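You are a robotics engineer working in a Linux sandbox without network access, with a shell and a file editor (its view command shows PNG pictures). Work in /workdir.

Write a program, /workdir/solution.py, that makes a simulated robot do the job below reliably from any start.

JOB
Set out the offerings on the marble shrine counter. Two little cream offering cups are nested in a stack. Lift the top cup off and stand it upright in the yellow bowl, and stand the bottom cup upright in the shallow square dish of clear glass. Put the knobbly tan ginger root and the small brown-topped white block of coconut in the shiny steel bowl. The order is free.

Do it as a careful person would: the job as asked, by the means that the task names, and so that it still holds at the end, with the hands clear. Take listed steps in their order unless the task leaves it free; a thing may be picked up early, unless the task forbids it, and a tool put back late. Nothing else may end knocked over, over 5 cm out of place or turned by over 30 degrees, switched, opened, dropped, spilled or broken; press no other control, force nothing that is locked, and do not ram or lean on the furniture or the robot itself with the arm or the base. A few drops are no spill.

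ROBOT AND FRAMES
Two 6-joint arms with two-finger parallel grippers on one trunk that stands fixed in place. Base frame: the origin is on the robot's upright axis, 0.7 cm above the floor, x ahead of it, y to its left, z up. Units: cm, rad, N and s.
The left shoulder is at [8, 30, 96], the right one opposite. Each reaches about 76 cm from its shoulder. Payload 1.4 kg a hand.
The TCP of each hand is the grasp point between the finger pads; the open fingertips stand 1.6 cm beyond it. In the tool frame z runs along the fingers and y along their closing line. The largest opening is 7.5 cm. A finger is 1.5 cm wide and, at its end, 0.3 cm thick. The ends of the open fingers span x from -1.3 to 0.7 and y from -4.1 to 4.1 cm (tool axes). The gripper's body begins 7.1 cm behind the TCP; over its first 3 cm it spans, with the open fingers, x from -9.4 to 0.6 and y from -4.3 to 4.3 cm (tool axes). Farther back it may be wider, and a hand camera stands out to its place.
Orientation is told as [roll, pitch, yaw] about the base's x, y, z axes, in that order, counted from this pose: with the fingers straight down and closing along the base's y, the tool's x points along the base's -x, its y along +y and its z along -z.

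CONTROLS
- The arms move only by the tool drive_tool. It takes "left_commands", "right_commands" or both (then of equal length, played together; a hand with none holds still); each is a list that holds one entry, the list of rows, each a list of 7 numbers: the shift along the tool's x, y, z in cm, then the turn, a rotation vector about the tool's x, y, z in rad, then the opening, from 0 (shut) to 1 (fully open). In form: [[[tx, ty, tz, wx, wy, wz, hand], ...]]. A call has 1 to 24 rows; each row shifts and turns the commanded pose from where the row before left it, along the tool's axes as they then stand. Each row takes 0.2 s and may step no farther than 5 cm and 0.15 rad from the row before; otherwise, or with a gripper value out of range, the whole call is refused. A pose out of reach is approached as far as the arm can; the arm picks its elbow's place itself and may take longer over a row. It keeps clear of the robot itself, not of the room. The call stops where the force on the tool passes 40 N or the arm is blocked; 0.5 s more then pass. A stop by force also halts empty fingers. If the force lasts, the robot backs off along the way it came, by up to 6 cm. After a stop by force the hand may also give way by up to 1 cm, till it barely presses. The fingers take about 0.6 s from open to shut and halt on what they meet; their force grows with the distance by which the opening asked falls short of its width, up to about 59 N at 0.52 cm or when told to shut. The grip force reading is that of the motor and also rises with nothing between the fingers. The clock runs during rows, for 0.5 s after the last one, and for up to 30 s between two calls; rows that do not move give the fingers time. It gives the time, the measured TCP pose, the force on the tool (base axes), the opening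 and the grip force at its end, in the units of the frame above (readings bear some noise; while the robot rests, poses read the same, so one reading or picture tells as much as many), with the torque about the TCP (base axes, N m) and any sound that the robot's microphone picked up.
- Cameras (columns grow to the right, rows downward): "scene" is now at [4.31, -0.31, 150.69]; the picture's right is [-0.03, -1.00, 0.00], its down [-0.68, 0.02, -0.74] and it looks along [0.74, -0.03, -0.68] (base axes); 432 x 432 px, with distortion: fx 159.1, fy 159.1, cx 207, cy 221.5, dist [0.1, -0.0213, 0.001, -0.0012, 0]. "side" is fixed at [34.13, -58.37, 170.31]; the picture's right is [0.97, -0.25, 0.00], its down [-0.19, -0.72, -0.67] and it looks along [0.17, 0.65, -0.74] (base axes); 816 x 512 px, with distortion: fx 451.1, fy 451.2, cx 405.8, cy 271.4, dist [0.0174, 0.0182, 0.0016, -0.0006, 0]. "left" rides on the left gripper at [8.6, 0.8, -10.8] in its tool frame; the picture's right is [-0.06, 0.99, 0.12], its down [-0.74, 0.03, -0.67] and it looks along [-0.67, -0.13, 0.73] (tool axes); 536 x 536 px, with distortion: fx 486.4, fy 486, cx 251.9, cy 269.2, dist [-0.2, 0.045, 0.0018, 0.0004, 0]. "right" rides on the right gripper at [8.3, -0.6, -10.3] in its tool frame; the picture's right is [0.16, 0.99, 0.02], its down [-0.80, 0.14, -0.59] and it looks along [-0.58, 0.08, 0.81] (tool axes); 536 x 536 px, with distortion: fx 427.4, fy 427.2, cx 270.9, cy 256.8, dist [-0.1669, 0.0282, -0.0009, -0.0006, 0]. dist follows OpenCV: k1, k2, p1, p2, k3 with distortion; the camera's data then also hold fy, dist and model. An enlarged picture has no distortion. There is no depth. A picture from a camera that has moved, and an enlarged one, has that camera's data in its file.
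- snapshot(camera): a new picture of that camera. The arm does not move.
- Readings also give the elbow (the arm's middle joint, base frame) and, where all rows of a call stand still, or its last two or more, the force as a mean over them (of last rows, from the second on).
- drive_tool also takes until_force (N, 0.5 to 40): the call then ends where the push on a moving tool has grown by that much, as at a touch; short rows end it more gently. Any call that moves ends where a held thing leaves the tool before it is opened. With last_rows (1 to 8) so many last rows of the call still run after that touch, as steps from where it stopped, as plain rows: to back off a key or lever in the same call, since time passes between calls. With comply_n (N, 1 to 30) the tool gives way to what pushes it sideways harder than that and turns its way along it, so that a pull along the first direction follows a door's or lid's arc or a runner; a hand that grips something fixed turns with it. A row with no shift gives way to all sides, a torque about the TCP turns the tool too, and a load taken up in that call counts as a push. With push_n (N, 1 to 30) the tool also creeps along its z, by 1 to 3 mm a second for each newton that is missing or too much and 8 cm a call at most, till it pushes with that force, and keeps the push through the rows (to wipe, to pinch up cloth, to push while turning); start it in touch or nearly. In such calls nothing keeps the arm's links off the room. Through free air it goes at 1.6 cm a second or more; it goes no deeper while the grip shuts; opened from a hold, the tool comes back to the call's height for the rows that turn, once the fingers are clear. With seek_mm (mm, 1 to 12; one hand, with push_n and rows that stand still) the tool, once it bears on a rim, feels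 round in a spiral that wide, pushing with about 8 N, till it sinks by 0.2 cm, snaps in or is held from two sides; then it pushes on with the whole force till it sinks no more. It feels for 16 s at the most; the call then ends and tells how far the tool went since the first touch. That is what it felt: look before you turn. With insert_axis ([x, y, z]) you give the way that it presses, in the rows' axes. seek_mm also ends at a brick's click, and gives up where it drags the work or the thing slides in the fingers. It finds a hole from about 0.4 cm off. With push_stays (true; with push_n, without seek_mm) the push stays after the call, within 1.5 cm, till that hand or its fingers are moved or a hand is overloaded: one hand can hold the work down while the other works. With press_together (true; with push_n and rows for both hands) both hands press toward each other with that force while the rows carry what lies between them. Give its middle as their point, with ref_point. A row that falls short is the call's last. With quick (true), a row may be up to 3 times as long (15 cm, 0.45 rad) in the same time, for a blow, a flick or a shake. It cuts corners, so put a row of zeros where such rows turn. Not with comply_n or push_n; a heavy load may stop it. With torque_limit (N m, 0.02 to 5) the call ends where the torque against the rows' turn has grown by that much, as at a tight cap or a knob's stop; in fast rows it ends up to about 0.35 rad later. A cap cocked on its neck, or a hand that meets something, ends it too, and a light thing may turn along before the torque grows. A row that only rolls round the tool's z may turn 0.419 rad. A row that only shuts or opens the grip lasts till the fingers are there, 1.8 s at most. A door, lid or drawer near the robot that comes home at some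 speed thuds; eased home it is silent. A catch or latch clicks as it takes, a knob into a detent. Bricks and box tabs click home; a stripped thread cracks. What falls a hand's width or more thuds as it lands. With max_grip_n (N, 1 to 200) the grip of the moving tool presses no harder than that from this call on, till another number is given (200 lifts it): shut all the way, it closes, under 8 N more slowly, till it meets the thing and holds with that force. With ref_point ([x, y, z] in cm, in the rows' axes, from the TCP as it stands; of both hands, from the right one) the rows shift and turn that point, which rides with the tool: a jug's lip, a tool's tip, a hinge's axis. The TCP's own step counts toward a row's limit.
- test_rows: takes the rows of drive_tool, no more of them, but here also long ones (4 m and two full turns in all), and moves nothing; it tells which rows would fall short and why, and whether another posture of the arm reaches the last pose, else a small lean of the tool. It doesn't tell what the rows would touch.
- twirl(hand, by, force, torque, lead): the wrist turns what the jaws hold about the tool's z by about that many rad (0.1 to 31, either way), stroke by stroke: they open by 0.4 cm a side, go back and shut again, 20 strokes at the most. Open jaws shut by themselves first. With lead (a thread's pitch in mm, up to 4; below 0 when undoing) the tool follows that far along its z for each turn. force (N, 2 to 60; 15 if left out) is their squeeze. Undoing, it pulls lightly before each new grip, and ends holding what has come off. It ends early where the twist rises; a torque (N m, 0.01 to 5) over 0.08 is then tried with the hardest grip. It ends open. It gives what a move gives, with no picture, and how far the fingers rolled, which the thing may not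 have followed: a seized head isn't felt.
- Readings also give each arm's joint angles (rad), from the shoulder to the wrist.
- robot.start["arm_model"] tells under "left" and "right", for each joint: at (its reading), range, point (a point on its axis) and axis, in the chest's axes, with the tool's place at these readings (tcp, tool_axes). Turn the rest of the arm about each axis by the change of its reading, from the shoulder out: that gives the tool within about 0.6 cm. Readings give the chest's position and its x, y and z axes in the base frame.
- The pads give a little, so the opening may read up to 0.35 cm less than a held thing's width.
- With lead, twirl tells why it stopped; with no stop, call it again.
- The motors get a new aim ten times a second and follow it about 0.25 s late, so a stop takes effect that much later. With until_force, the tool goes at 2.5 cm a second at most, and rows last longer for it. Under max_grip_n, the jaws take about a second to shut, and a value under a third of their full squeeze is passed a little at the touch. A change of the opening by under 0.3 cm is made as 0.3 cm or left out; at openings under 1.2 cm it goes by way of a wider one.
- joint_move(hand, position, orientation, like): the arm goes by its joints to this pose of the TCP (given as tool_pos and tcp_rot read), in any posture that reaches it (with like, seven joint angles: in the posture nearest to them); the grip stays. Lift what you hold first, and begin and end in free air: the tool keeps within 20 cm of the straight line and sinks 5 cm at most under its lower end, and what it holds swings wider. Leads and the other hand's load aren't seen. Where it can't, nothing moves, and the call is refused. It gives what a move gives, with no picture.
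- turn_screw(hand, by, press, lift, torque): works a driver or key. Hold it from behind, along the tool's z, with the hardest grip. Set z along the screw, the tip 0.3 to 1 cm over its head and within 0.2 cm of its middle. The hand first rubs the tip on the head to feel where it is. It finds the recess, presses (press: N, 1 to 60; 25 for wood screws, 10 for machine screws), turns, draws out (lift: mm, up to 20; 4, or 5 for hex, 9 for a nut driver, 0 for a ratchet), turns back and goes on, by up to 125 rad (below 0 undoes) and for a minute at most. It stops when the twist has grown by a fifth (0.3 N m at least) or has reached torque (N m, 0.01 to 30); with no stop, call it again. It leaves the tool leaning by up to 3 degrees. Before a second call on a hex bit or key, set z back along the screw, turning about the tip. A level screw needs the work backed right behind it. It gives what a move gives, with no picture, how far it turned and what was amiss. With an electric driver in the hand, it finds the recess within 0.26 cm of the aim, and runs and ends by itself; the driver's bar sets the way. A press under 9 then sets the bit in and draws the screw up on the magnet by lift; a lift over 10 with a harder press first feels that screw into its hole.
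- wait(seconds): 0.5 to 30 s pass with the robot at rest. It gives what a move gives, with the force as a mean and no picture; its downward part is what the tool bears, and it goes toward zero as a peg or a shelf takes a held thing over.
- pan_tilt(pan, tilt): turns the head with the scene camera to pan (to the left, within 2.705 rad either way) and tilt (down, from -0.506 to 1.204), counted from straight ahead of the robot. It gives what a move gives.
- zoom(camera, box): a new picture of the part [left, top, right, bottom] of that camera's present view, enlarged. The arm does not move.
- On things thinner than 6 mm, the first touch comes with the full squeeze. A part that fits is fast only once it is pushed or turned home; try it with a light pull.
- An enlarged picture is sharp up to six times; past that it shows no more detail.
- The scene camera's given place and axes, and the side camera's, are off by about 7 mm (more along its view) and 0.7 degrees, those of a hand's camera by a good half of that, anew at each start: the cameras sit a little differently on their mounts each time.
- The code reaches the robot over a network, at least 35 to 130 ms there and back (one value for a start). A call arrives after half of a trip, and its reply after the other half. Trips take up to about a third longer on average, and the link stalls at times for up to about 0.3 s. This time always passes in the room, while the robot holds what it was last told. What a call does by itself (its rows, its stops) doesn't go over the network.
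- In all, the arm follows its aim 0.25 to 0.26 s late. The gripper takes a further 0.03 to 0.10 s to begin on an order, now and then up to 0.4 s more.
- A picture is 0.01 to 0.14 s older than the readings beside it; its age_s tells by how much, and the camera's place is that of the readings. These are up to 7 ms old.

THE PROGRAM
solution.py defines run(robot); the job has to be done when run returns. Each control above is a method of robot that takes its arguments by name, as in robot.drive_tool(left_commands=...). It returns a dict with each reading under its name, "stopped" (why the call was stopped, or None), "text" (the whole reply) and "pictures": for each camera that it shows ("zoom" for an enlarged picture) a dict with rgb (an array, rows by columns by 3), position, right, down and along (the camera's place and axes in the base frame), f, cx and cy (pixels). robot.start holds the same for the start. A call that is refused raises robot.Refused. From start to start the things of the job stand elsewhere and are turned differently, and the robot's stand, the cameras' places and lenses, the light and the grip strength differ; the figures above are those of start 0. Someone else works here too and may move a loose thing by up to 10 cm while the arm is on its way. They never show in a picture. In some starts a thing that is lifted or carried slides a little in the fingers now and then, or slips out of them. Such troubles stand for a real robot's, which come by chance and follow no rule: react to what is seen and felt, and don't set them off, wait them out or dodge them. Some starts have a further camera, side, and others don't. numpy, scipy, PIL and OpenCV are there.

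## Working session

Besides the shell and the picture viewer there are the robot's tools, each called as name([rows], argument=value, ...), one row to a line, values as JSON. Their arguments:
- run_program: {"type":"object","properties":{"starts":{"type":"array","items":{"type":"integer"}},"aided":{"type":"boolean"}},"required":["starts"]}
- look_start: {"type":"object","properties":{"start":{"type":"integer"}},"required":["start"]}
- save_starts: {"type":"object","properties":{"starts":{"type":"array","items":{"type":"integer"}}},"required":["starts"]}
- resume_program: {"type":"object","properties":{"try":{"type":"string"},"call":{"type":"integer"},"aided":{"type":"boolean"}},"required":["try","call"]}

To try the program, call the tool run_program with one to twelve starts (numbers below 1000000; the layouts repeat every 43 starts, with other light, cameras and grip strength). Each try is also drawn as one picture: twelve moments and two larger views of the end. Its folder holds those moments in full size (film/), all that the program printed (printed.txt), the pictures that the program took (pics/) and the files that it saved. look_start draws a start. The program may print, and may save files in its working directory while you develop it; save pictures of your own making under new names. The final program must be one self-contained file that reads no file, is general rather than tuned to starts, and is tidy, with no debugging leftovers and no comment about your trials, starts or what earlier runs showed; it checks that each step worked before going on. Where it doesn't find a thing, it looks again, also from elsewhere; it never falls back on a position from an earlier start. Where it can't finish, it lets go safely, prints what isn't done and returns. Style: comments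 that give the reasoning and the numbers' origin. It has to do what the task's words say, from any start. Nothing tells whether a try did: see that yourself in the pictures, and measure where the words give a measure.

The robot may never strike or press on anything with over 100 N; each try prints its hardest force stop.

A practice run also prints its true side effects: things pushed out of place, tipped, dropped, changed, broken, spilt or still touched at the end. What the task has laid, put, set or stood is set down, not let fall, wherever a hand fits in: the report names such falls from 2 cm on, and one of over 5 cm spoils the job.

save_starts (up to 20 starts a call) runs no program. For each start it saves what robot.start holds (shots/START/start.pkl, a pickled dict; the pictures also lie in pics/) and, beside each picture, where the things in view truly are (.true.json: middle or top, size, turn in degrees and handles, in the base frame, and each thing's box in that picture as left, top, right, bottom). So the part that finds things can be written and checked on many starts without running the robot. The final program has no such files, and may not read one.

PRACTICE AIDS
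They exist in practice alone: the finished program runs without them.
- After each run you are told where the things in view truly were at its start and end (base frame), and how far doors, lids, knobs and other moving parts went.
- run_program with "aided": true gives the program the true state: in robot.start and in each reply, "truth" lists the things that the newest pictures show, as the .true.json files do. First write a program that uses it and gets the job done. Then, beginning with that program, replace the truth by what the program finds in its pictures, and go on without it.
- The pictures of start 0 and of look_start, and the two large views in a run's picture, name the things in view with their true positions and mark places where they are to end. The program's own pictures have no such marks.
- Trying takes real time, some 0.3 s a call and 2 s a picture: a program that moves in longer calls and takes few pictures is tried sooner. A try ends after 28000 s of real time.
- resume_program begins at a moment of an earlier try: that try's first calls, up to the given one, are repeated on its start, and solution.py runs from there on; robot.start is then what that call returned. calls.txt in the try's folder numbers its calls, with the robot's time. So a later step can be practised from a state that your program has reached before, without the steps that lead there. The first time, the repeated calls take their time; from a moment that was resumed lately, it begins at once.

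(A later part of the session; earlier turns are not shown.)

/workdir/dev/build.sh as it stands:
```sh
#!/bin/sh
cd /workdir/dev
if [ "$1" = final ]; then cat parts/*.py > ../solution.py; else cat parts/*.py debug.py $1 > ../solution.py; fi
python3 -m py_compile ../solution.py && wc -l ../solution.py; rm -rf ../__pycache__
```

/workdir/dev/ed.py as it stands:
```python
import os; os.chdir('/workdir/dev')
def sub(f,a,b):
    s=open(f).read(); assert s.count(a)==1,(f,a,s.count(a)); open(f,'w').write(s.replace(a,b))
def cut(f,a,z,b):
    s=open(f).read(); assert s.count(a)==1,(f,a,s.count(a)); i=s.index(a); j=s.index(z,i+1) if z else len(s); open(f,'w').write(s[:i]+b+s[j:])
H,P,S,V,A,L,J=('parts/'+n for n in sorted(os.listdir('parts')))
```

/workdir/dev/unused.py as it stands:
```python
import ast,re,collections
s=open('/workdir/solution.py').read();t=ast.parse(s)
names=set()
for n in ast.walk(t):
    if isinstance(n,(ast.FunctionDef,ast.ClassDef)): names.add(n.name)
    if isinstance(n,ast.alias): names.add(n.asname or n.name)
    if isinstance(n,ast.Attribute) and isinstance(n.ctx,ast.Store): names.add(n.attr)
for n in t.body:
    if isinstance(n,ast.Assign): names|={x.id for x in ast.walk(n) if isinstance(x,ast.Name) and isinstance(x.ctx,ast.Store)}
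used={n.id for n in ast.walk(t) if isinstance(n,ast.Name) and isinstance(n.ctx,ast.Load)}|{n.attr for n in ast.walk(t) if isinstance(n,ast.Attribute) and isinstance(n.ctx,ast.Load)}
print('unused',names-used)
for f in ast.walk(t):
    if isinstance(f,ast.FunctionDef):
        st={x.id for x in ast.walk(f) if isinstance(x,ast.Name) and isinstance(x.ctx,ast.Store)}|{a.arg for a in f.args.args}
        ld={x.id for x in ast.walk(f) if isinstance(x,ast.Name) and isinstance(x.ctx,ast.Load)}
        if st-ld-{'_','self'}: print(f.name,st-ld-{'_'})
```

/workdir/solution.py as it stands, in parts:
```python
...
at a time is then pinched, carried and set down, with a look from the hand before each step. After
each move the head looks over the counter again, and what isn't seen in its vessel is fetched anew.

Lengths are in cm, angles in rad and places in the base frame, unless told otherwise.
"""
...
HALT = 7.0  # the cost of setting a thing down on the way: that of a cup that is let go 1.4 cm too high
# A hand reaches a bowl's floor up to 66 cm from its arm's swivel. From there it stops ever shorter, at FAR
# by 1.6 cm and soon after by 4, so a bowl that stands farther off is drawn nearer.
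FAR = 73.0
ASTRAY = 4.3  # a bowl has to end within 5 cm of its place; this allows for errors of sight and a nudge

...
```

```bash
cd /workdir/dev; cat parts/40_arm.py
```

```text
# ---------------------------------------------------------------------- arms

SIDES = {"left": 1.0, "right": -1.0}
# Link lengths (cm) and the forearm's crank (rad), as robot.start["arm_model"] gives them.
UPPER_ARM, FOREARM, CRANK, WRIST, TOOL_AHEAD, TOOL_ASIDE = 26.4, 25.22, 0.2402, 7.4, 16.66, 4.4
# Ranges of swivel, shoulder, elbow and the wrist's pitch, yaw and roll, a little inside those in which
# the robot follows a command. The elbow keeps a bend, for a nearly straight arm can't be steered lengthwise.
LOWEST = np.array([-2.4, -1.05, CRANK + 0.22, -1.44, -1.44, -1.95])
HIGHEST = np.array([2.4, 2.0, 2.92, 1.44, 1.44, 1.95])
# How far each joint's command has to lead it before friction lets it move (rad, on the low side).
FRICTION = np.array([0.002, 0.006, 0.004, 0.002, 0.002, 0.002])
FULL_OPENING = 7.5
CUP_WIDTH = 4.7  # across its rim
SQUEEZE = 30  # N, half of what the gripper can: firm, and harmless to china, root and dried nut
CORNER = np.array([0.6, 0.0, 1.6])  # of the fingertips: their lowest point when the hand tilts forward
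# A finger's two outer edges as its camera sees them: x, distance from the pad's face, z (tool axes).
FINGER_EDGES = ([(0.6, 0, 1.6), (-0.73, 0, 1.6), (-3.93, 0, -3.0)],
                [(0.6, 0.24, 1.6), (0.6, 0.52, 0), (0.6, 0.74, -1.2), (0.6, 2.16, -4.5)])


def orientation(yaw, tilt):
    """Tool axes with a level closing line, the fingers tilted from straight down toward `yaw`."""
    yaw, tilt = np.broadcast_arrays(yaw, tilt)
    z = np.sin(tilt)[..., None] * heading(yaw) - np.cos(tilt)[..., None] * UP
    y = heading(yaw + np.pi / 2)
    return np.stack([np.cross(y, z), y, z], -1)


def both_fingers(points, width):
    """Points of one finger, with y counted from its pad, on each of the two at this opening."""
    points = np.array(points, float) + (0, width / 2, 0)
    return points, points * (1, -1, 1)


def up_the_pads(axes):
    """The steepest way up that keeps a thing between the open fingers off both."""
    return UP - axes[2, 1] * axes[:, 1]


def opening_to_release(load, width):
    """A centimetre wider than the load; a cup that is held by its waist must get its rim through too."""
    return max(width, CUP_WIDTH if load.kind == "cup" else 0) + 1.0


def finger_mask(picture, width):
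    """What the fingers cover in a picture that is given in the tool's frame."""
    back, side = FINGER_EDGES
    blade, root = [*back, *side[:3]], [*back[1:], *side[2:], (0.6, 3, -6), (-9, 0, -6)]
    return np.any([hull_mask(picture, part) for points in (blade, root) for part in both_fingers(points, width)], 0)


class Arm:
    """One arm. Its poses and joint angles are the true ones, in the chart's frame, not those read."""

    def __init__(self, robot, hand):
        self.robot, self.hand = robot, hand
        self.base = np.array([6.0, 30 * SIDES[hand], 96.0])  # on the swivel's axis
        self.reply = robot.start
        self.gaze = bearing(np.array(robot.start["pictures"]["scene"]["along"]))  # the head faces the counter
        # The true tool differs from its reading as by errors of the wrist's joints and a shift.
        self.shift, self.wrist_error, self.located = np.zeros(3), np.zeros(6), False
        self.command = self.reading()
        self.aim = self.joints(*self.command)
        self.sense, self.trim = np.zeros(6), np.zeros(6)
        self.opening = FULL_OPENING
        self.held, self.held_width = None, 0.0  # a thing in the tool's frame, and the opening it gives
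        self.lens = (np.array(robot.start["pictures"][hand]["position"]) - self.command[0]) @ self.command[1]
        self.mount_errors = []

    def reading(self):
        """The tool's place and axes as the robot tells them."""
        axes = Rotation.from_euler("xyz", self.reply[self.hand + "_tcp_rot"]).as_matrix() * (-1, 1, -1)
        return np.array(self.reply[self.hand + "_tool_pos"], float), axes

    def measured(self):
        """The joint angles that the arm has got to."""
        position, axes = self.reading()
        return self.joints(position + self.shift, axes) + self.wrist_error

    def pose(self):
        return self.pose_at(self.measured())

    def correct(self, position, axes):
        """Take this as the tool's present pose."""
        joints = self.measured()
        turns = least_squares(lambda x: turn_vector(axes.T @ self.links(joints + np.r_[0, 0, 0, x])[1]), np.zeros(3))
        change = np.r_[0, 0, 0, turns.x]
        self.wrist_error, self.aim = self.wrist_error + change, self.aim + change
        self.shift = self.shift + position - self.pose()[0]
        self.located = True

    def width(self):
        return self.reply[self.hand + "_width"]

    def links(self, joints):
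        """Places of shoulder, elbow, the forearm's crank, wrist and TCP, and the tool's axes, as they would be read."""
        swivel, shoulder, elbow, pitch, yaw, roll = np.moveaxis(joints, -1, 0)[..., None]
        out, across = heading(swivel[..., 0]), heading(swivel[..., 0] + np.pi / 2)

        def along(angle):
            return np.sin(angle) * out + np.cos(angle) * UP

        droop = shoulder + elbow + pitch
        z = np.cos(yaw) * along(droop) + np.sin(yaw) * across
        under = along(droop + np.pi / 2)
        x = np.cos(roll) * under + np.sin(roll) * np.cross(z, under)
        steps = [self.base + 2 * out, UPPER_ARM * along(shoulder),
                 FOREARM * np.sin(CRANK) * along(shoulder + elbow - np.pi / 2),
                 FOREARM * np.cos(CRANK) * along(shoulder + elbow),
                 WRIST * along(droop) + TOOL_AHEAD * z + TOOL_ASIDE * x]
        return np.cumsum(steps, 0), np.stack([x, np.cross(z, x), z], -1)

    def pose_at(self, joints):
        places, axes = self.links(joints)
        return places[-1] + self.shift, axes

    def joints(self, position, axes):
        """Joint angles for true poses; out of reach, the elbow comes out straight."""
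        x, z = axes[..., 0], axes[..., 2]
        wrist = position - self.shift - TOOL_AHEAD * z - TOOL_ASIDE * x - self.base
        swivel = bearing(wrist)
        out, across = heading(swivel), heading(swivel + np.pi / 2)
        droop = np.arctan2((z * out).sum(-1), z[..., 2]) % (2 * np.pi)
        ahead = length(wrist * LEVEL) - 2 - WRIST * np.sin(droop)
        high = wrist[..., 2] - WRIST * np.cos(droop)
        cosine = (ahead ** 2 + high ** 2 - UPPER_ARM ** 2 - FOREARM ** 2) / (2 * UPPER_ARM * FOREARM)
        bend = np.arccos(cosine.clip(-1, 1))
        shoulder = np.arctan2(ahead, high) - np.arctan2(FOREARM * np.sin(bend), UPPER_ARM + FOREARM * np.cos(bend))
        under = np.cos(droop)[..., None] * out - np.sin(droop)[..., None] * UP
        roll = np.arctan2((x * np.cross(z, under)).sum(-1), (x * under).sum(-1))
        return np.stack([swivel, shoulder, bend + CRANK, droop - shoulder - bend - CRANK,
                         np.arcsin((z * across).sum(-1).clip(-1, 1)), roll], -1)

    def reaches(self, position, axes):
        joints = self.joints(position, axes)
        return ((joints > LOWEST) & (joints < HIGHEST)).all(-1)

    def nearest(self, position, axes):
        """Joints for a pose; if need be with the fingers tilted up, which reaches farther, or drawn back."""
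        tilts, backs = combinations(np.arange(0, 41) * DEGREE, np.arange(0, 8.0, 0.5))
        way = bearing(position - self.base)
        positions = position - backs[:, None] * heading(way)
        turned = turn(tilts[:, None] * heading(way - np.pi / 2)) @ axes
        best = np.argmin(tilts + 0.15 * backs + 9 * ~self.reaches(positions, turned))
        return self.joints(positions[best], turned[best]).clip(LOWEST, HIGHEST)

    def folded(self):
        """Joints with the hand before the chest, clear of the counter and below the head's view of it."""
        side = SIDES[self.hand]
        joints = self.joints(np.array([16, 9 * side, 103]) + self.shift, orientation(-65 * DEGREE * side, 60 * DEGREE))
        # The elbow points outward; it swings back if the counter lies to that side, which it would hide.
        joints[0] += 0.5 * side * max(side * self.gaze - 10 * DEGREE, 0)
        return joints + self.wrist_error

    def balls(self, joints, width):
        """Centres and radii of balls that stand for the hand and the arm at these joint angles.

        The sizes are those of the gripper's description, filled in from pictures of the hand.
        """
        share, z = combinations((0, 0.4, 1), (1.6, 1.0, 0.3, -0.5, -1.4, -2.4, -3.4, -4.4, -5.4))
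        x = 0.6 - share * (1.33 + 0.7 * (1.6 - z))
        thickness = np.interp(-z, (-1.6, 0, 1.2, 5.4), (0.24, 0.52, 0.74, 2.55))
        fingers = np.vstack(both_fingers(np.column_stack([x, thickness, z]), width))
        housing = np.column_stack(combinations((-0.4, -8.4), (-3.6, -1.2, 1.2, 3.6), (-6.3, -7.9)))
        camera = self.lens + (0.7, 0, -1.0)  # a 2 cm cube behind its lens, on a stalk
        stalk = np.linspace((0.5, 0, -12), camera, 5)[:-1]
        motor = np.linspace((-4.4, 0, -10), (-4.4, 0, -19), 3)
        groups = [(fingers, 0.0), (housing, 1.2), (camera[None], 1.45), (stalk, 0.9), (motor, 3.6)]
        (shoulder, elbow, crank, wrist, tcp), axes = self.links(joints)
        hand = np.vstack([points for points, _ in groups]) @ np.swapaxes(axes, -1, -2)
        arm = np.stack([*np.linspace(shoulder, elbow, 5)[1:], crank, *np.linspace(elbow, wrist, 5)[1:]], -2)
        radii = np.concatenate([np.full(len(points), radius) for points, radius in groups] + [np.full(9, 4.0)])
        return np.concatenate([hand + tcp[..., None, :], arm], -2) + self.shift, radii

    def mask(self, picture):
        """What the arm and its load cover in a picture from the head, with a margin for their doubt."""
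        centres, radii = self.balls(self.aim, self.width())
        corners = unit(np.column_stack(combinations(*[(-1.0, 0, 1)] * 3)))
        shells = centres[:, None] + (radii[:, None, None] + (0.6 if self.located else 1.2)) * corners
        # Each finger, the housing, the camera, the motor with the wrist, the upper arm and the forearm.
        parts = [shells[:27], shells[27:54], shells[54:70], shells[70:75], shells[[75, 76, 77, -1]],
                 shells[78:82], shells[81:]]
        mask = np.any([hull_mask(picture, part.reshape(-1, 3)) for part in parts], 0)
        return mask | self.load().mask(picture) if self.held else mask

    def load(self):
        return self.held.moved(*self.pose())

    def drive(self, steps):
        """Send one row for each of these joint aims, each led by the friction and the trim."""
        for start in range(0, len(steps), 24):
            rows, (position, before) = [], self.command
            for joints, sense in steps[start:start + 24]:
                led = joints - self.wrist_error + sense * FRICTION + self.trim
                places, axes = self.links(led.clip(LOWEST - 0.06, HIGHEST + 0.06))
                rows.append(np.r_[(places[-1] - position) @ before, turn_vector(before.T @ axes),
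                                  self.opening / FULL_OPENING].tolist())
                position, before = places[-1], axes
            self.reply = self.robot.drive_tool(**{self.hand + "_commands": [rows]}, max_grip_n=SQUEEZE)
            self.command, self.aim, self.sense = (position, before), joints, sense
            stopped = self.reply["stopped"] or "out of reach" in self.reply["text"]
            if stopped:  # the robot then takes the measured pose as the commanded one
                self.command, self.aim, self.trim = self.reading(), self.measured(), np.zeros(6)
            self.feel_load()
            if stopped:
                raise Setback(f"the {self.hand} arm was stopped")

    def feel_load(self):
        """Fingers that have closed by more than the pads can give have lost their load."""
        if self.held and self.width() < self.held_width - 1.0:
            self.held, self.opening = None, self.width()
            raise Setback(f"the load slipped out of the {self.hand} hand")

    def sense_toward(self, change):
        return np.where(np.abs(change) > 0.002, np.sign(change), self.sense)

    def follow(self, waypoints, pace=3.0):
        """Go through these joint angles in straight lines, at `pace` cm a row."""
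        steps = []
        for start, end in zip([self.aim, *waypoints], waypoints):
            positions, axes = self.pose_at(np.linspace(start, end, 9))
            travel = length(np.diff(positions, axis=0)).max()
            turning = length(turn_vector(axes[1:] @ axes[:-1].transpose(0, 2, 1))).max()
            count = int(np.ceil(8 * max(travel, 35 * turning) / pace))  # a row's limits are 5 cm and 0.15 rad
            self.sense = self.sense_toward(end - start)
            steps += [(joints, self.sense) for joints in np.linspace(start, end, count + 1)[1:]]
        self.drive(steps)

    def settle(self, joints, tolerance=0.12, rounds=6):
        """Go slowly to these joint angles. The soft joints sag, so the command is trimmed till they are there."""
        self.follow([joints], pace=1.0)
        for _ in range(rounds):
            if np.abs(self.pose_at(joints)[0] - self.pose()[0]).max() < tolerance:
                break
            error = (joints - self.measured()).clip(-0.03, 0.03)
            self.trim = (self.trim + 0.9 * error).clip(-0.04, 0.04)
            if abs(self.trim[1]) == 0.04:  # more than sag and friction ask of the shoulder: the hand is blocked
                self.trim = np.zeros(6)
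                return self.drive([(joints, self.sense)])
            self.drive([(joints, self.sense_toward(error))])

    def grip(self, opening):
        self.opening = float(np.clip(opening, 0, FULL_OPENING))
        self.drive([(self.aim, self.sense)] * 2)

    def take(self, thing, width):
        """Shut the fingers on a thing of about this width; False, with the fingers loose, if it isn't there."""
        self.grip(0)
        if abs(self.width() - width) > 1.2:  # more than its size and a knob can make it differ
            self.grip(self.width() + 1.3)  # no wider, for they may have slid over a cup's rim and be inside it
            return False
        held = thing.seen_from(*self.pose())
        self.held, self.held_width = held.moved(held.middle * (0, -1, 0)), self.width()  # the pads centre it
        return True

    def touch_down(self, position, axes, beyond):
        """Lower the load to this pose and up to `beyond` cm farther, till the hand stops following."""
        aims, heights = [self.aim], [self.pose()[0][2]]
        for rise in np.arange(0.6, -beyond - 0.01, -0.3):
            self.follow([self.nearest(position + rise * UP, axes)])
            aims.append(self.aim)
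            heights.append(self.pose()[0][2])
            # The arm yields about 0.25 cm a newton, so two steps in touch press with some 2 N.
            # Well above the pose it takes four, which is more than a tremor of the arm can make up for.
            since = len(aims) - (3 if heights[-1] < position[2] + 0.7 else 5)
            if rise < 0.1 and since >= 0 and heights[since] - heights[-1] < 0.25:
                return self.drive([(aims[since], self.sense)])

    def release(self, opening=None):
        """Let go by degrees, for pads that spring open can flick a light thing over."""
        width, opening = self.width(), opening or opening_to_release(self.held, self.width())
        self.held = None
        # The gripper takes no step under 0.3 cm.
        for step in (width - 0.2, width + 0.12, *np.arange(width + 0.45, opening - 0.5, 0.5), opening):
            with contextlib.suppress(Setback):  # a stop of the arm must not leave the fingers shut
                self.grip(step)

    def pause(self, seconds):
        self.reply = self.robot.wait(seconds=seconds)
        self.feel_load()

    def photo(self):
        """A picture from the hand, in the tool's frame; the fingertips in it set the camera's place right."""
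        position, axes = self.reading()
        picture = Picture.of(self.robot.snapshot(camera=self.hand)["pictures"][self.hand])
        picture = picture.moved(-position @ axes, axes.T)
        if not self.held and len(self.mount_errors) < 5:
            lines = [pair for edge in FINGER_EDGES for line in both_fingers(edge, self.width())
                     for pair in zip(line, line[1:])]
            points = np.vstack([np.linspace(a, b, 12)[1:-1] for a, b in lines])
            tangents = np.repeat([b - a for a, b in lines], 10, 0)
            edges, error = Edges(picture, ~picture.valid), np.zeros(3)
            for soft, spread in ((8, 0.45), (2.5, 0.15), (0.8, 0.06)):
                error, score = climb(lambda errors: edges.support(points - errors[:, None], tangents,
                                                                  np.ones(len(points)), soft),
                                     error, [spread] * 3, 9, 300)
            if score > 0.6:
                self.mount_errors.append(error)
        if self.mount_errors:
            picture.position += np.median(self.mount_errors, 0)
            self.lens = picture.position
        return picture

    def look(self, chart):
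        """Take a picture and find from it the load's pose and the hand's. Gives the picture's edges."""
        picture = self.photo()
        hidden = finger_mask(picture, self.width())
        if self.held:
            self.follow_load(Edges(picture.moved(*self.pose()), hidden))
            hidden |= grow(self.held.mask(picture), 4)
        found = chart.locate(picture, hidden, *self.pose(), 0.45 if self.located else 1.0)
        if found:
            self.correct(*found)
        return Edges(picture.moved(*self.pose()), hidden)

    def follow_load(self, edges):
        """See how far the load has slid in the fingers; its weight takes it downward."""
        slid = edges.fit(self.load(), shift=(0.1, 0.1, 0.3), soft=7)
        if slid.score > 0.47:  # about half of its outline agrees
            self.held = slid.seen_from(*self.pose())
```

```bash
cd /workdir/dev; cat > /tmp/e.py <<'EOF'
from ed import *
sub(J, """# A hand reaches a bowl's floor up to 66 cm from its arm's swivel. From there it stops ever shorter, at FAR
# by 1.6 cm and soon after by 4, so a bowl that stands farther off is drawn nearer.
FAR = 73.0
""", """# A hand reaches a bowl's floor up to 66 cm from its arm's swivel. From there it stops ever shorter, at FAR
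# by over a centimetre and soon after by four, so a bowl that stands farther off is drawn nearer.
FAR = 71.5
""")
sub(H, """each move the head looks over the counter again, and what isn't seen in its vessel is fetched anew.
""", """each move the head looks over the counter again, and what isn't seen in its vessel is fetched anew.
A bowl at the very end of the arms' reach is first drawn a little nearer, within its allowed 5 cm.
""")
EOF
PYTHONPATH=. python3 /tmp/e.py; sh build.sh final; awk 'length>120' ../solution.py; python3 unused.py; cp ../solution.py old/solution_082.py; ls ../runs | sed 's/.*start//' | sort -n | uniq | tail -30 | tr '\n' ' '
```

```text
1872 ../solution.py
unused {'run'}
156 158 160 171 173 174 175 179 180 183 187 188 194 197 198 199 203 214 223 231 237 240 245 257 260 263 270 275 283 288 
```

run_program(starts=[300,301,302,303,304,305,306,307], aided=false)

```text
start 300: the program ran to its end; ended at 407 s after 252 calls; force stops 0; side effects: offering cup tipped; offering cup was let fall 4 cm into its place; picture: runs/082_start300/film.png
truly, at the start (base frame, cm): offering cup middle [57.0, 7.0, 98.0], turned -176.0 degrees; yellow dish middle [75.4, 1.0, 98.1], turned -87.0 degrees; offering cup middle [57.0, 7.0, 96.9], turned -176.0 degrees; glass ashtray middle [58.1, -22.0, 96.3], turned -134.0 degrees; fresh ginger root middle [61.1, 41.8, 96.2], turned 95.0 degrees; weighing bowl middle [59.7, 25.9, 97.8], turned 121.0 degrees; dried coconut piece middle [52.3, 40.4, 95.9], turned -170.0 degrees; pagoda ornament middle [72.9, -14.8, 110.1], turned -129.0 degrees; pagoda ornament middle [78.0, -45.3, 113.9], turned 174.0 degrees; pagoda ornament middle [71.5, 41.9, 107.2], turned 173.0 degrees; incense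 bowl middle [57.2, 64.6, 99.6], turned -178.0 degrees
truly, at the end (base frame, cm): offering cup middle [72.3, 0.5, 97.7], turned 180.0 degrees; yellow dish middle [72.5, 1.5, 98.1], turned -96.0 degrees; offering cup middle [57.9, -22.1, 97.7], turned 160.0 degrees; glass ashtray middle [58.1, -22.0, 96.3], turned -134.0 degrees; fresh ginger root middle [59.2, 25.1, 96.6], turned 82.0 degrees; weighing bowl middle [59.7, 25.9, 97.8], turned 121.0 degrees; dried coconut piece middle [60.9, 27.1, 97.5], turned -153.0 degrees
Moving the top cup: there is no way to take the top cup.
Moving the top cup: there is no way to take the top cup.
Moving the top cup: there is no way to take the top cup.
Not done: the top cup isn't seen in the yellow bowl.

start 301: the program ran to its end; ended at 247 s after 162 calls; force stops 0; side effects: none; picture: runs/082_start301/film.png
truly, at the start (base frame, cm): offering cup middle [56.4, -3.5, 97.3], turned -174.0 degrees; yellow dish middle [67.2, -5.9, 97.4], turned 78.0 degrees; offering cup middle [56.4, -3.5, 96.1], turned -174.0 degrees; glass ashtray middle [56.4, -30.9, 95.7], turned 178.0 degrees; fresh ginger root middle [56.5, 27.2, 95.4], turned -103.0 degrees; weighing bowl middle [66.1, 13.5, 97.1], turned -99.0 degrees; dried coconut piece middle [59.4, 41.8, 95.1], turned -78.0 degrees; incense bowl middle [55.7, 54.6, 98.9], turned -175.0 degrees; pagoda ornament middle [68.6, 36.5, 105.8], turned -175.0 degrees; pagoda ornament middle [77.7, -25.8, 109.8], turned -127.0 degrees
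truly, at the end (base frame, cm): offering cup middle [67.9, -5.6, 96.5], turned 180.0 degrees; yellow dish middle [67.2, -5.9, 97.4], turned 78.0 degrees; offering cup middle [56.2, -31.0, 97.0], turned 158.0 degrees; glass ashtray middle [56.4, -30.9, 95.7], turned 178.0 degrees; fresh ginger root middle [66.5, 13.2, 95.8], turned 152.0 degrees; weighing bowl middle [66.1, 13.5, 97.1], turned -99.0 degrees; dried coconut piece middle [67.0, 15.5, 96.8], turned -109.0 degrees

start 302: the program ran to its end; ended at 250 s after 162 calls; force stops 0; side effects: none; picture: runs/082_start302/film.png
truly, at the start (base frame, cm): offering cup middle [46.5, -0.7, 98.3], turned 174.0 degrees; yellow dish middle [43.0, -13.4, 98.3], turned 143.0 degrees; offering cup middle [46.5, -0.7, 97.1], turned 174.0 degrees; glass ashtray middle [49.1, -34.7, 96.5], turned -109.0 degrees; fresh ginger root middle [60.2, 27.3, 96.4], turned -120.0 degrees; weighing bowl middle [55.7, 10.6, 98.1], turned -8.0 degrees; dried coconut piece middle [51.1, 29.1, 96.1], turned 101.0 degrees; offering vase middle [42.5, -72.1, 103.6], turned 168.0 degrees; pagoda ornament middle [57.6, -50.5, 114.5], turned 155.0 degrees; incense bowl middle [58.3, 54.0, 99.8], turned -157.0 degrees; pagoda ornament middle [68.5, 39.4, 107.1], turned 139.0 degrees; pagoda ornament middle [61.2, -22.3, 111.4], turned 145.0 degrees
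truly, at the end (base frame, cm): offering cup middle [42.6, -14.1, 97.5], turned 165.0 degrees; yellow dish middle [43.0, -13.4, 98.3], turned 143.0 degrees; offering cup middle [49.0, -34.8, 97.9], turned 133.0 degrees; glass ashtray middle [49.1, -34.7, 96.5], turned -109.0 degrees; fresh ginger root middle [54.9, 9.1, 96.8], turned 110.0 degrees; weighing bowl middle [55.8, 10.4, 98.1], turned -9.0 degrees; dried coconut piece middle [57.1, 10.9, 96.5], turned 121.0 degrees

start 303: the program ran to its end; ended at 249 s after 158 calls; force stops 0; side effects: none; picture: runs/082_start303/film.png
truly, at the start (base frame, cm): offering cup middle [51.8, 31.6, 98.5], turned -137.0 degrees; yellow dish middle [60.4, 23.0, 98.6], turned -44.0 degrees; offering cup middle [51.8, 31.6, 97.4], turned -137.0 degrees; glass ashtray middle [67.9, 9.5, 96.9], turned -74.0 degrees; fresh ginger root middle [42.6, 58.4, 96.7], turned 66.0 degrees; weighing bowl middle [56.7, 47.0, 98.4], turned 113.0 degrees; dried coconut piece middle [25.6, 68.1, 96.4], turned -7.0 degrees; incense bowl middle [16.9, 77.5, 100.1], turned -173.0 degrees; pagoda ornament middle [35.9, 75.0, 108.4], turned -149.0 degrees; pagoda ornament middle [16.2, 98.0, 104.6], turned -112.0 degrees
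truly, at the end (base frame, cm): offering cup middle [60.9, 23.0, 97.8], turned -149.0 degrees; yellow dish middle [60.5, 23.0, 98.6], turned -44.0 degrees; offering cup middle [67.8, 9.7, 98.3], turned -157.0 degrees; glass ashtray middle [67.9, 9.5, 96.9], turned -74.0 degrees; fresh ginger root middle [57.1, 48.8, 97.1], turned 42.0 degrees; weighing bowl middle [57.0, 47.5, 98.4], turned 113.0 degrees; dried coconut piece middle [57.8, 49.4, 99.0], turned -57.0 degrees

start 304: the program ran to its end; ended at 255 s after 173 calls; force stops 0; side effects: fresh ginger root was let fall 3 cm into its place; picture: runs/082_start304/film.png
truly, at the start (base frame, cm): offering cup middle [54.7, -7.7, 98.7], turned 174.0 degrees; yellow dish middle [70.0, -16.8, 98.8], turned -178.0 degrees; offering cup middle [54.7, -7.7, 97.6], turned 174.0 degrees; glass ashtray middle [55.9, -40.5, 97.1], turned 48.0 degrees; fresh ginger root middle [65.2, 19.7, 96.9], turned 154.0 degrees; weighing bowl middle [71.5, 2.4, 98.5], turned -32.0 degrees; dried coconut piece middle [54.5, 26.9, 96.6], turned -176.0 degrees; incense bowl middle [64.4, 48.0, 100.3], turned 135.0 degrees; pagoda ornament middle [78.3, 22.2, 107.0], turned -180.0 degrees; pagoda ornament middle [72.3, -34.8, 111.7], turned -150.0 degrees
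truly, at the end (base frame, cm): offering cup middle [71.1, -16.5, 98.0], turned 161.0 degrees; yellow dish middle [70.0, -16.8, 98.8], turned -178.0 degrees; offering cup middle [56.5, -40.7, 98.5], turned 136.0 degrees; glass ashtray middle [55.9, -40.5, 97.1], turned 48.0 degrees; fresh ginger root middle [70.3, 2.2, 97.3], turned 133.0 degrees; weighing bowl middle [71.3, 2.5, 98.5], turned -33.0 degrees; dried coconut piece middle [70.6, 4.8, 98.1], turned -174.0 degrees

start 305: the program ran to its end; ended at 310 s after 209 calls; force stops 0; side effects: none; picture: runs/082_start305/film.png
truly, at the start (base frame, cm): offering cup middle [56.8, -12.3, 97.5], turned 176.0 degrees; yellow dish middle [59.5, -31.5, 97.6], turned 162.0 degrees; offering cup middle [56.8, -12.3, 96.3], turned 176.0 degrees; glass ashtray middle [57.8, -46.9, 95.9], turned -122.0 degrees; fresh ginger root middle [65.0, 29.7, 95.6], turned -56.0 degrees; weighing bowl middle [57.8, 4.1, 97.3], turned -95.0 degrees; dried coconut piece middle [55.1, 22.0, 95.3], turned -145.0 degrees; incense bowl middle [64.8, 44.9, 99.1], turned -162.0 degrees; pagoda ornament middle [78.9, 20.7, 107.4], turned -172.0 degrees
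truly, at the end (base frame, cm): offering cup middle [58.7, -31.6, 96.7], turned 144.0 degrees; yellow dish middle [59.5, -31.5, 97.6], turned 162.0 degrees; offering cup middle [58.3, -47.2, 97.3], turned 133.0 degrees; glass ashtray middle [57.8, -46.9, 95.9], turned -122.0 degrees; fresh ginger root middle [59.3, 3.5, 97.6], turned -119.0 degrees; weighing bowl middle [57.8, 4.1, 97.3], turned -95.0 degrees; dried coconut piece middle [58.8, 4.2, 95.7], turned -177.0 degrees
Moving the ginger: the coconut is no longer where it was.

start 306: the program ran to its end; ended at 285 s after 177 calls; force stops 0; side effects: none; picture: runs/082_start306/film.png
truly, at the start (base frame, cm): offering cup middle [53.2, -10.5, 97.2], turned 180.0 degrees; yellow dish middle [58.3, -24.3, 97.2], turned -97.0 degrees; offering cup middle [53.2, -10.5, 96.0], turned 180.0 degrees; glass ashtray middle [52.6, -44.6, 95.4], turned 105.0 degrees; fresh ginger root middle [61.6, 24.9, 95.3], turned 107.0 degrees; weighing bowl middle [66.3, -1.3, 97.0], turned -105.0 degrees; dried coconut piece middle [56.6, 15.6, 95.0], turned 39.0 degrees; incense bowl middle [58.2, 45.6, 98.7], turned 126.0 degrees; pagoda ornament middle [73.3, 31.5, 105.9], turned 140.0 degrees; pagoda ornament middle [73.5, -29.1, 108.5], turned 159.0 degrees
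truly, at the end (base frame, cm): offering cup middle [58.1, -24.5, 96.4], turned 163.0 degrees; yellow dish middle [58.3, -24.3, 97.2], turned -97.0 degrees; offering cup middle [53.0, -44.6, 96.8], turned 136.0 degrees; glass ashtray middle [52.6, -44.6, 95.4], turned 105.0 degrees; fresh ginger root middle [67.9, -0.3, 95.9], turned 109.0 degrees; weighing bowl middle [66.3, -1.1, 97.0], turned -107.0 degrees; dried coconut piece middle [67.4, -0.1, 98.0], turned -26.0 degrees

start 307: the program ran to its end; ended at 251 s after 168 calls; force stops 0; side effects: none; picture: runs/082_start307/film.png
truly, at the start (base frame, cm): offering cup middle [55.2, -4.6, 97.4], turned 179.0 degrees; yellow dish middle [55.9, -18.3, 97.5], turned -12.0 degrees; offering cup middle [55.2, -4.6, 96.2], turned 179.0 degrees; glass ashtray middle [56.4, -33.3, 95.7], turned -87.0 degrees; fresh ginger root middle [63.2, 34.0, 95.5], turned -42.0 degrees; weighing bowl middle [64.5, 2.8, 97.2], turned -92.0 degrees; dried coconut piece middle [61.8, 22.8, 95.2], turned 108.0 degrees; incense bowl middle [61.3, 51.0, 99.0], turned -133.0 degrees; pagoda ornament middle [73.6, 34.3, 107.2], turned 141.0 degrees
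truly, at the end (base frame, cm): offering cup middle [56.2, -18.4, 96.6], turned 159.0 degrees; yellow dish middle [55.9, -18.3, 97.5], turned -12.0 degrees; offering cup middle [56.9, -33.5, 97.1], turned 151.0 degrees; glass ashtray middle [56.4, -33.3, 95.7], turned -87.0 degrees; fresh ginger root middle [65.6, 2.5, 95.9], turned -32.0 degrees; weighing bowl middle [64.6, 2.8, 97.2], turned -92.0 degrees; dried coconut piece middle [64.8, 4.4, 96.9], turned 74.0 degrees
```

View /workdir/runs/082_start300/film.png

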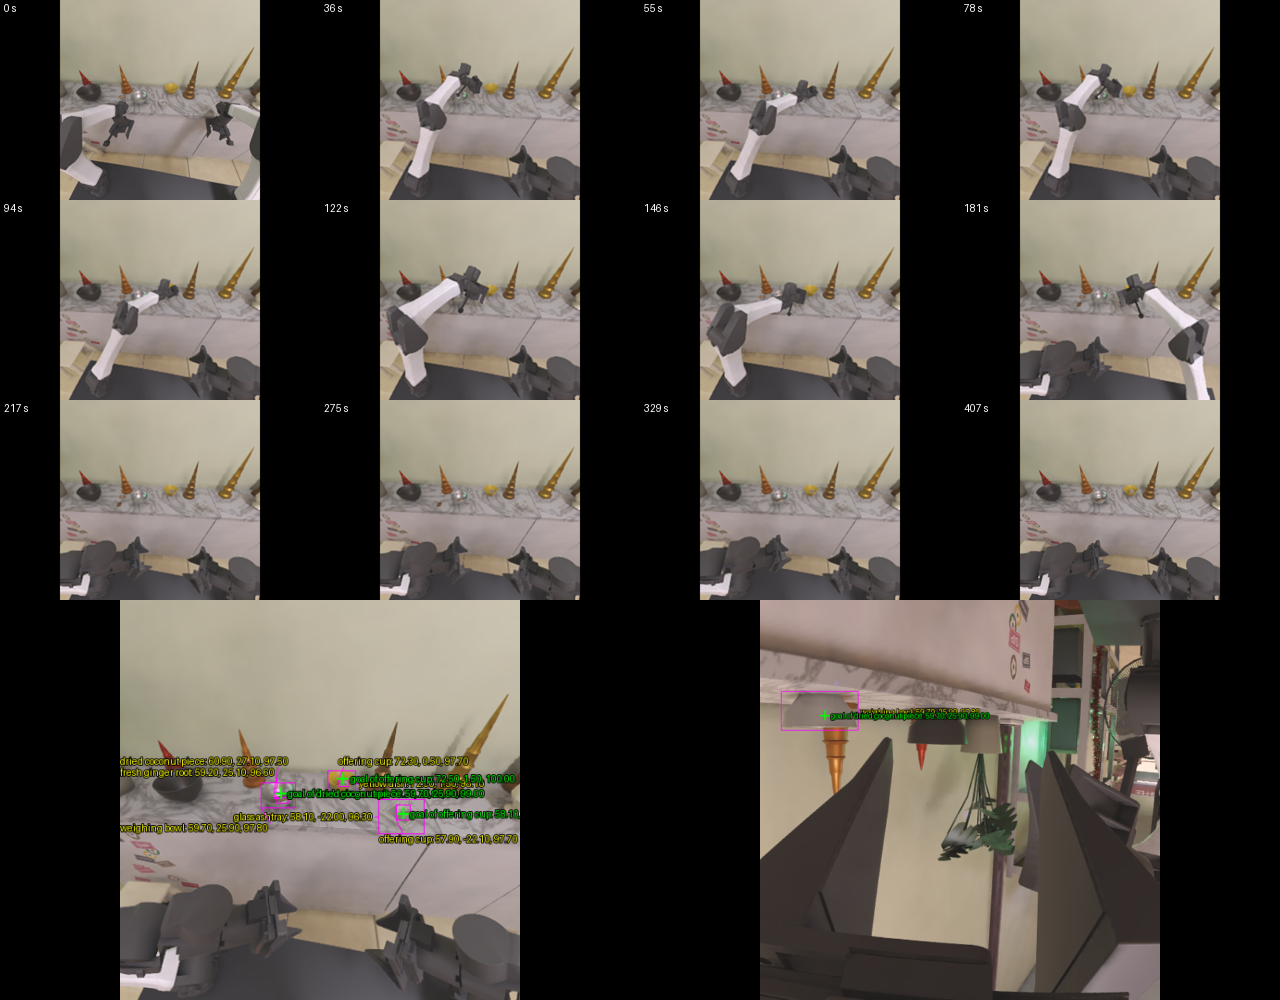

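```bash
cd /workdir/runs/082_start300; ls . film pics | head -120; head -150 calls.txt | cut -c1-220
```

```text
.:
calls.txt
film
film.png
pics
printed.txt
solution.py

film:
00_0s.png
01_36s.png
02_55s.png
03_78s.png
04_94s.png
05_122s.png
06_146s.png
07_181s.png
08_217s.png
09_275s.png
10_329s.png
11_407s.png

pics:
000_left.json
000_left.png
000_right.json
000_right.png
000_scene.json
000_scene.png
000_side.json
000_side.png
005_scene.json
005_scene.png
006_zoom.json
006_zoom.png
007_zoom.json
007_zoom.png
008_zoom.json
008_zoom.png
009_zoom.json
009_zoom.png
010_zoom.json
010_zoom.png
011_zoom.json
011_zoom.png
014_left.json
014_left.png
016_left.json
016_left.png
017_zoom.json
017_zoom.png
043_zoom.json
043_zoom.png
044_zoom.json
044_zoom.png
045_zoom.json
045_zoom.png
046_zoom.json
046_zoom.png
047_zoom.json
047_zoom.png
048_zoom.json
048_zoom.png
051_left.json
051_left.png
053_left.json
053_left.png
054_zoom.json
054_zoom.png
082_zoom.json
082_zoom.png
083_zoom.json
083_zoom.png
084_zoom.json
084_zoom.png
085_zoom.json
085_zoom.png
086_zoom.json
086_zoom.png
087_zoom.json
087_zoom.png
090_left.json
090_left.png
091_zoom.json
091_zoom.png
093_left.json
093_left.png
096_left.json
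096_left.png
099_left.json
099_left.png
105_left.json
105_left.png
109_left.json
109_left.png
114_left.json
114_left.png
116_left.json
116_left.png
118_left.json
118_left.png
120_left.json
120_left.png
135_zoom.json
135_zoom.png
136_zoom.json
136_zoom.png
137_zoom.json
137_zoom.png
139_zoom.json
139_zoom.png
140_zoom.json
140_zoom.png
141_zoom.json
141_zoom.png
143_right.json
143_right.png
144_zoom.json
144_zoom.png
147_right.json
1 5.3 s drive_tool
2 10.6 s drive_tool
3 10.8 s snapshot
4 11.2 s zoom
5 11.3 s zoom
6 11.4 s zoom
7 11.5 s zoom
8 11.6 s zoom
9 11.7 s zoom
10 35.9 s drive_tool
11 36.0 s snapshot
12 38.5 s drive_tool
13 38.6 s snapshot
14 39.0 s zoom
15 42.1 s drive_tool
16 43.5 s drive_tool
17 45.9 s drive_tool
18 48.5 s drive_tool
19 49.6 s drive_tool
20 50.4 s drive_tool
21 51.2 s drive_tool
22 52.0 s drive_tool
23 53.0 s drive_tool
24 54.6 s drive_tool
25 56.1 s drive_tool
26 57.3 s drive_tool
27 58.3 s drive_tool
28 59.7 s drive_tool
29 60.9 s drive_tool
30 62.2 s drive_tool
31 63.4 s drive_tool
32 65.0 s drive_tool
33 70.3 s drive_tool
34 70.4 s zoom
35 70.5 s zoom
36 70.6 s zoom
37 70.7 s zoom
38 70.8 s zoom
39 70.9 s zoom
40 78.1 s drive_tool
41 78.2 s snapshot
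42 80.3 s drive_tool
43 80.4 s snapshot
44 80.8 s zoom
45 83.6 s drive_tool
46 85.1 s drive_tool
47 85.9 s drive_tool
48 89.0 s drive_tool
49 91.7 s drive_tool
50 92.7 s drive_tool
51 93.5 s drive_tool
52 94.3 s drive_tool
53 95.1 s drive_tool
54 96.2 s drive_tool
55 97.7 s drive_tool
56 98.7 s drive_tool
57 100.2 s drive_tool
58 101.4 s drive_tool
59 102.4 s drive_tool
60 103.8 s drive_tool
61 104.8 s drive_tool
62 106.0 s drive_tool
63 107.2 s drive_tool
64 108.6 s drive_tool
65 114.1 s drive_tool
66 114.2 s zoom
67 114.3 s zoom
68 114.5 s zoom
69 114.5 s zoom
70 114.7 s zoom
71 114.8 s zoom
72 121.8 s drive_tool
73 121.9 s snapshot
74 122.3 s zoom
75 125.4 s drive_tool
76 125.5 s snapshot
77 126.9 s drive_tool
78 127.7 s drive_tool
79 127.8 s snapshot
80 129.8 s drive_tool
81 130.1 s snapshot
82 131.0 s drive_tool
83 131.9 s drive_tool
84 132.7 s drive_tool
85 133.5 s drive_tool
86 136.6 s wait
87 136.7 s snapshot
88 137.7 s drive_tool
89 140.8 s wait
90 140.9 s snapshot
91 142.0 s drive_tool
92 142.8 s drive_tool
93 145.9 s wait
94 146.0 s snapshot
95 147.8 s drive_tool
96 147.9 s snapshot
97 150.2 s drive_tool
98 150.3 s snapshot
99 153.2 s drive_tool
100 153.2 s snapshot
101 154.8 s drive_tool
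102 155.9 s drive_tool
103 156.9 s drive_tool
104 157.7 s drive_tool
105 158.5 s drive_tool
106 159.5 s drive_tool
107 161.0 s drive_tool
108 162.1 s drive_tool
109 163.3 s drive_tool
110 164.9 s drive_tool
111 170.4 s drive_tool
112 171.6 s drive_tool
113 171.7 s zoom
114 171.8 s zoom
115 171.9 s zoom
116 172.0 s zoom
117 172.1 s zoom
118 172.2 s zoom
119 180.4 s drive_tool
120 180.5 s snapshot
121 181.0 s zoom
122 183.6 s drive_tool
123 183.7 s snapshot
124 185.5 s drive_tool
125 186.3 s drive_tool
126 187.1 s drive_tool
127 187.2 s snapshot
128 189.4 s drive_tool
129 191.2 s drive_tool
130 191.4 s snapshot
131 195.0 s drive_tool
132 195.1 s snapshot
133 197.6 s drive_tool
134 197.7 s snapshot
135 198.9 s drive_tool
136 199.8 s drive_tool
137 200.6 s drive_tool
138 201.4 s drive_tool
139 202.2 s drive_tool
140 203.0 s drive_tool
141 203.8 s drive_tool
142 204.6 s drive_tool
143 205.5 s drive_tool
144 206.5 s drive_tool
145 208.0 s drive_tool
146 209.0 s drive_tool
147 210.2 s drive_tool
148 211.6 s drive_tool
149 216.7 s drive_tool
150 216.8 s zoom
```

```bash
cd /workdir/runs/082_start300; python3 -c "
from PIL import Image
fs=['099_left','116_left','118_left','120_left','045_zoom','084_zoom','137_zoom','139_zoom']
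W=480
im=Image.new('RGB',(W*4,W*2))
for i,f in enumerate(fs):
    a=Image.open('pics/'+f+'.png').convert('RGB'); a.thumbnail((W,W)); im.paste(a,((i%4)*W,(i//4)*W))
im.save('/tmp/m.png')
"
```

```text
(no output)
```

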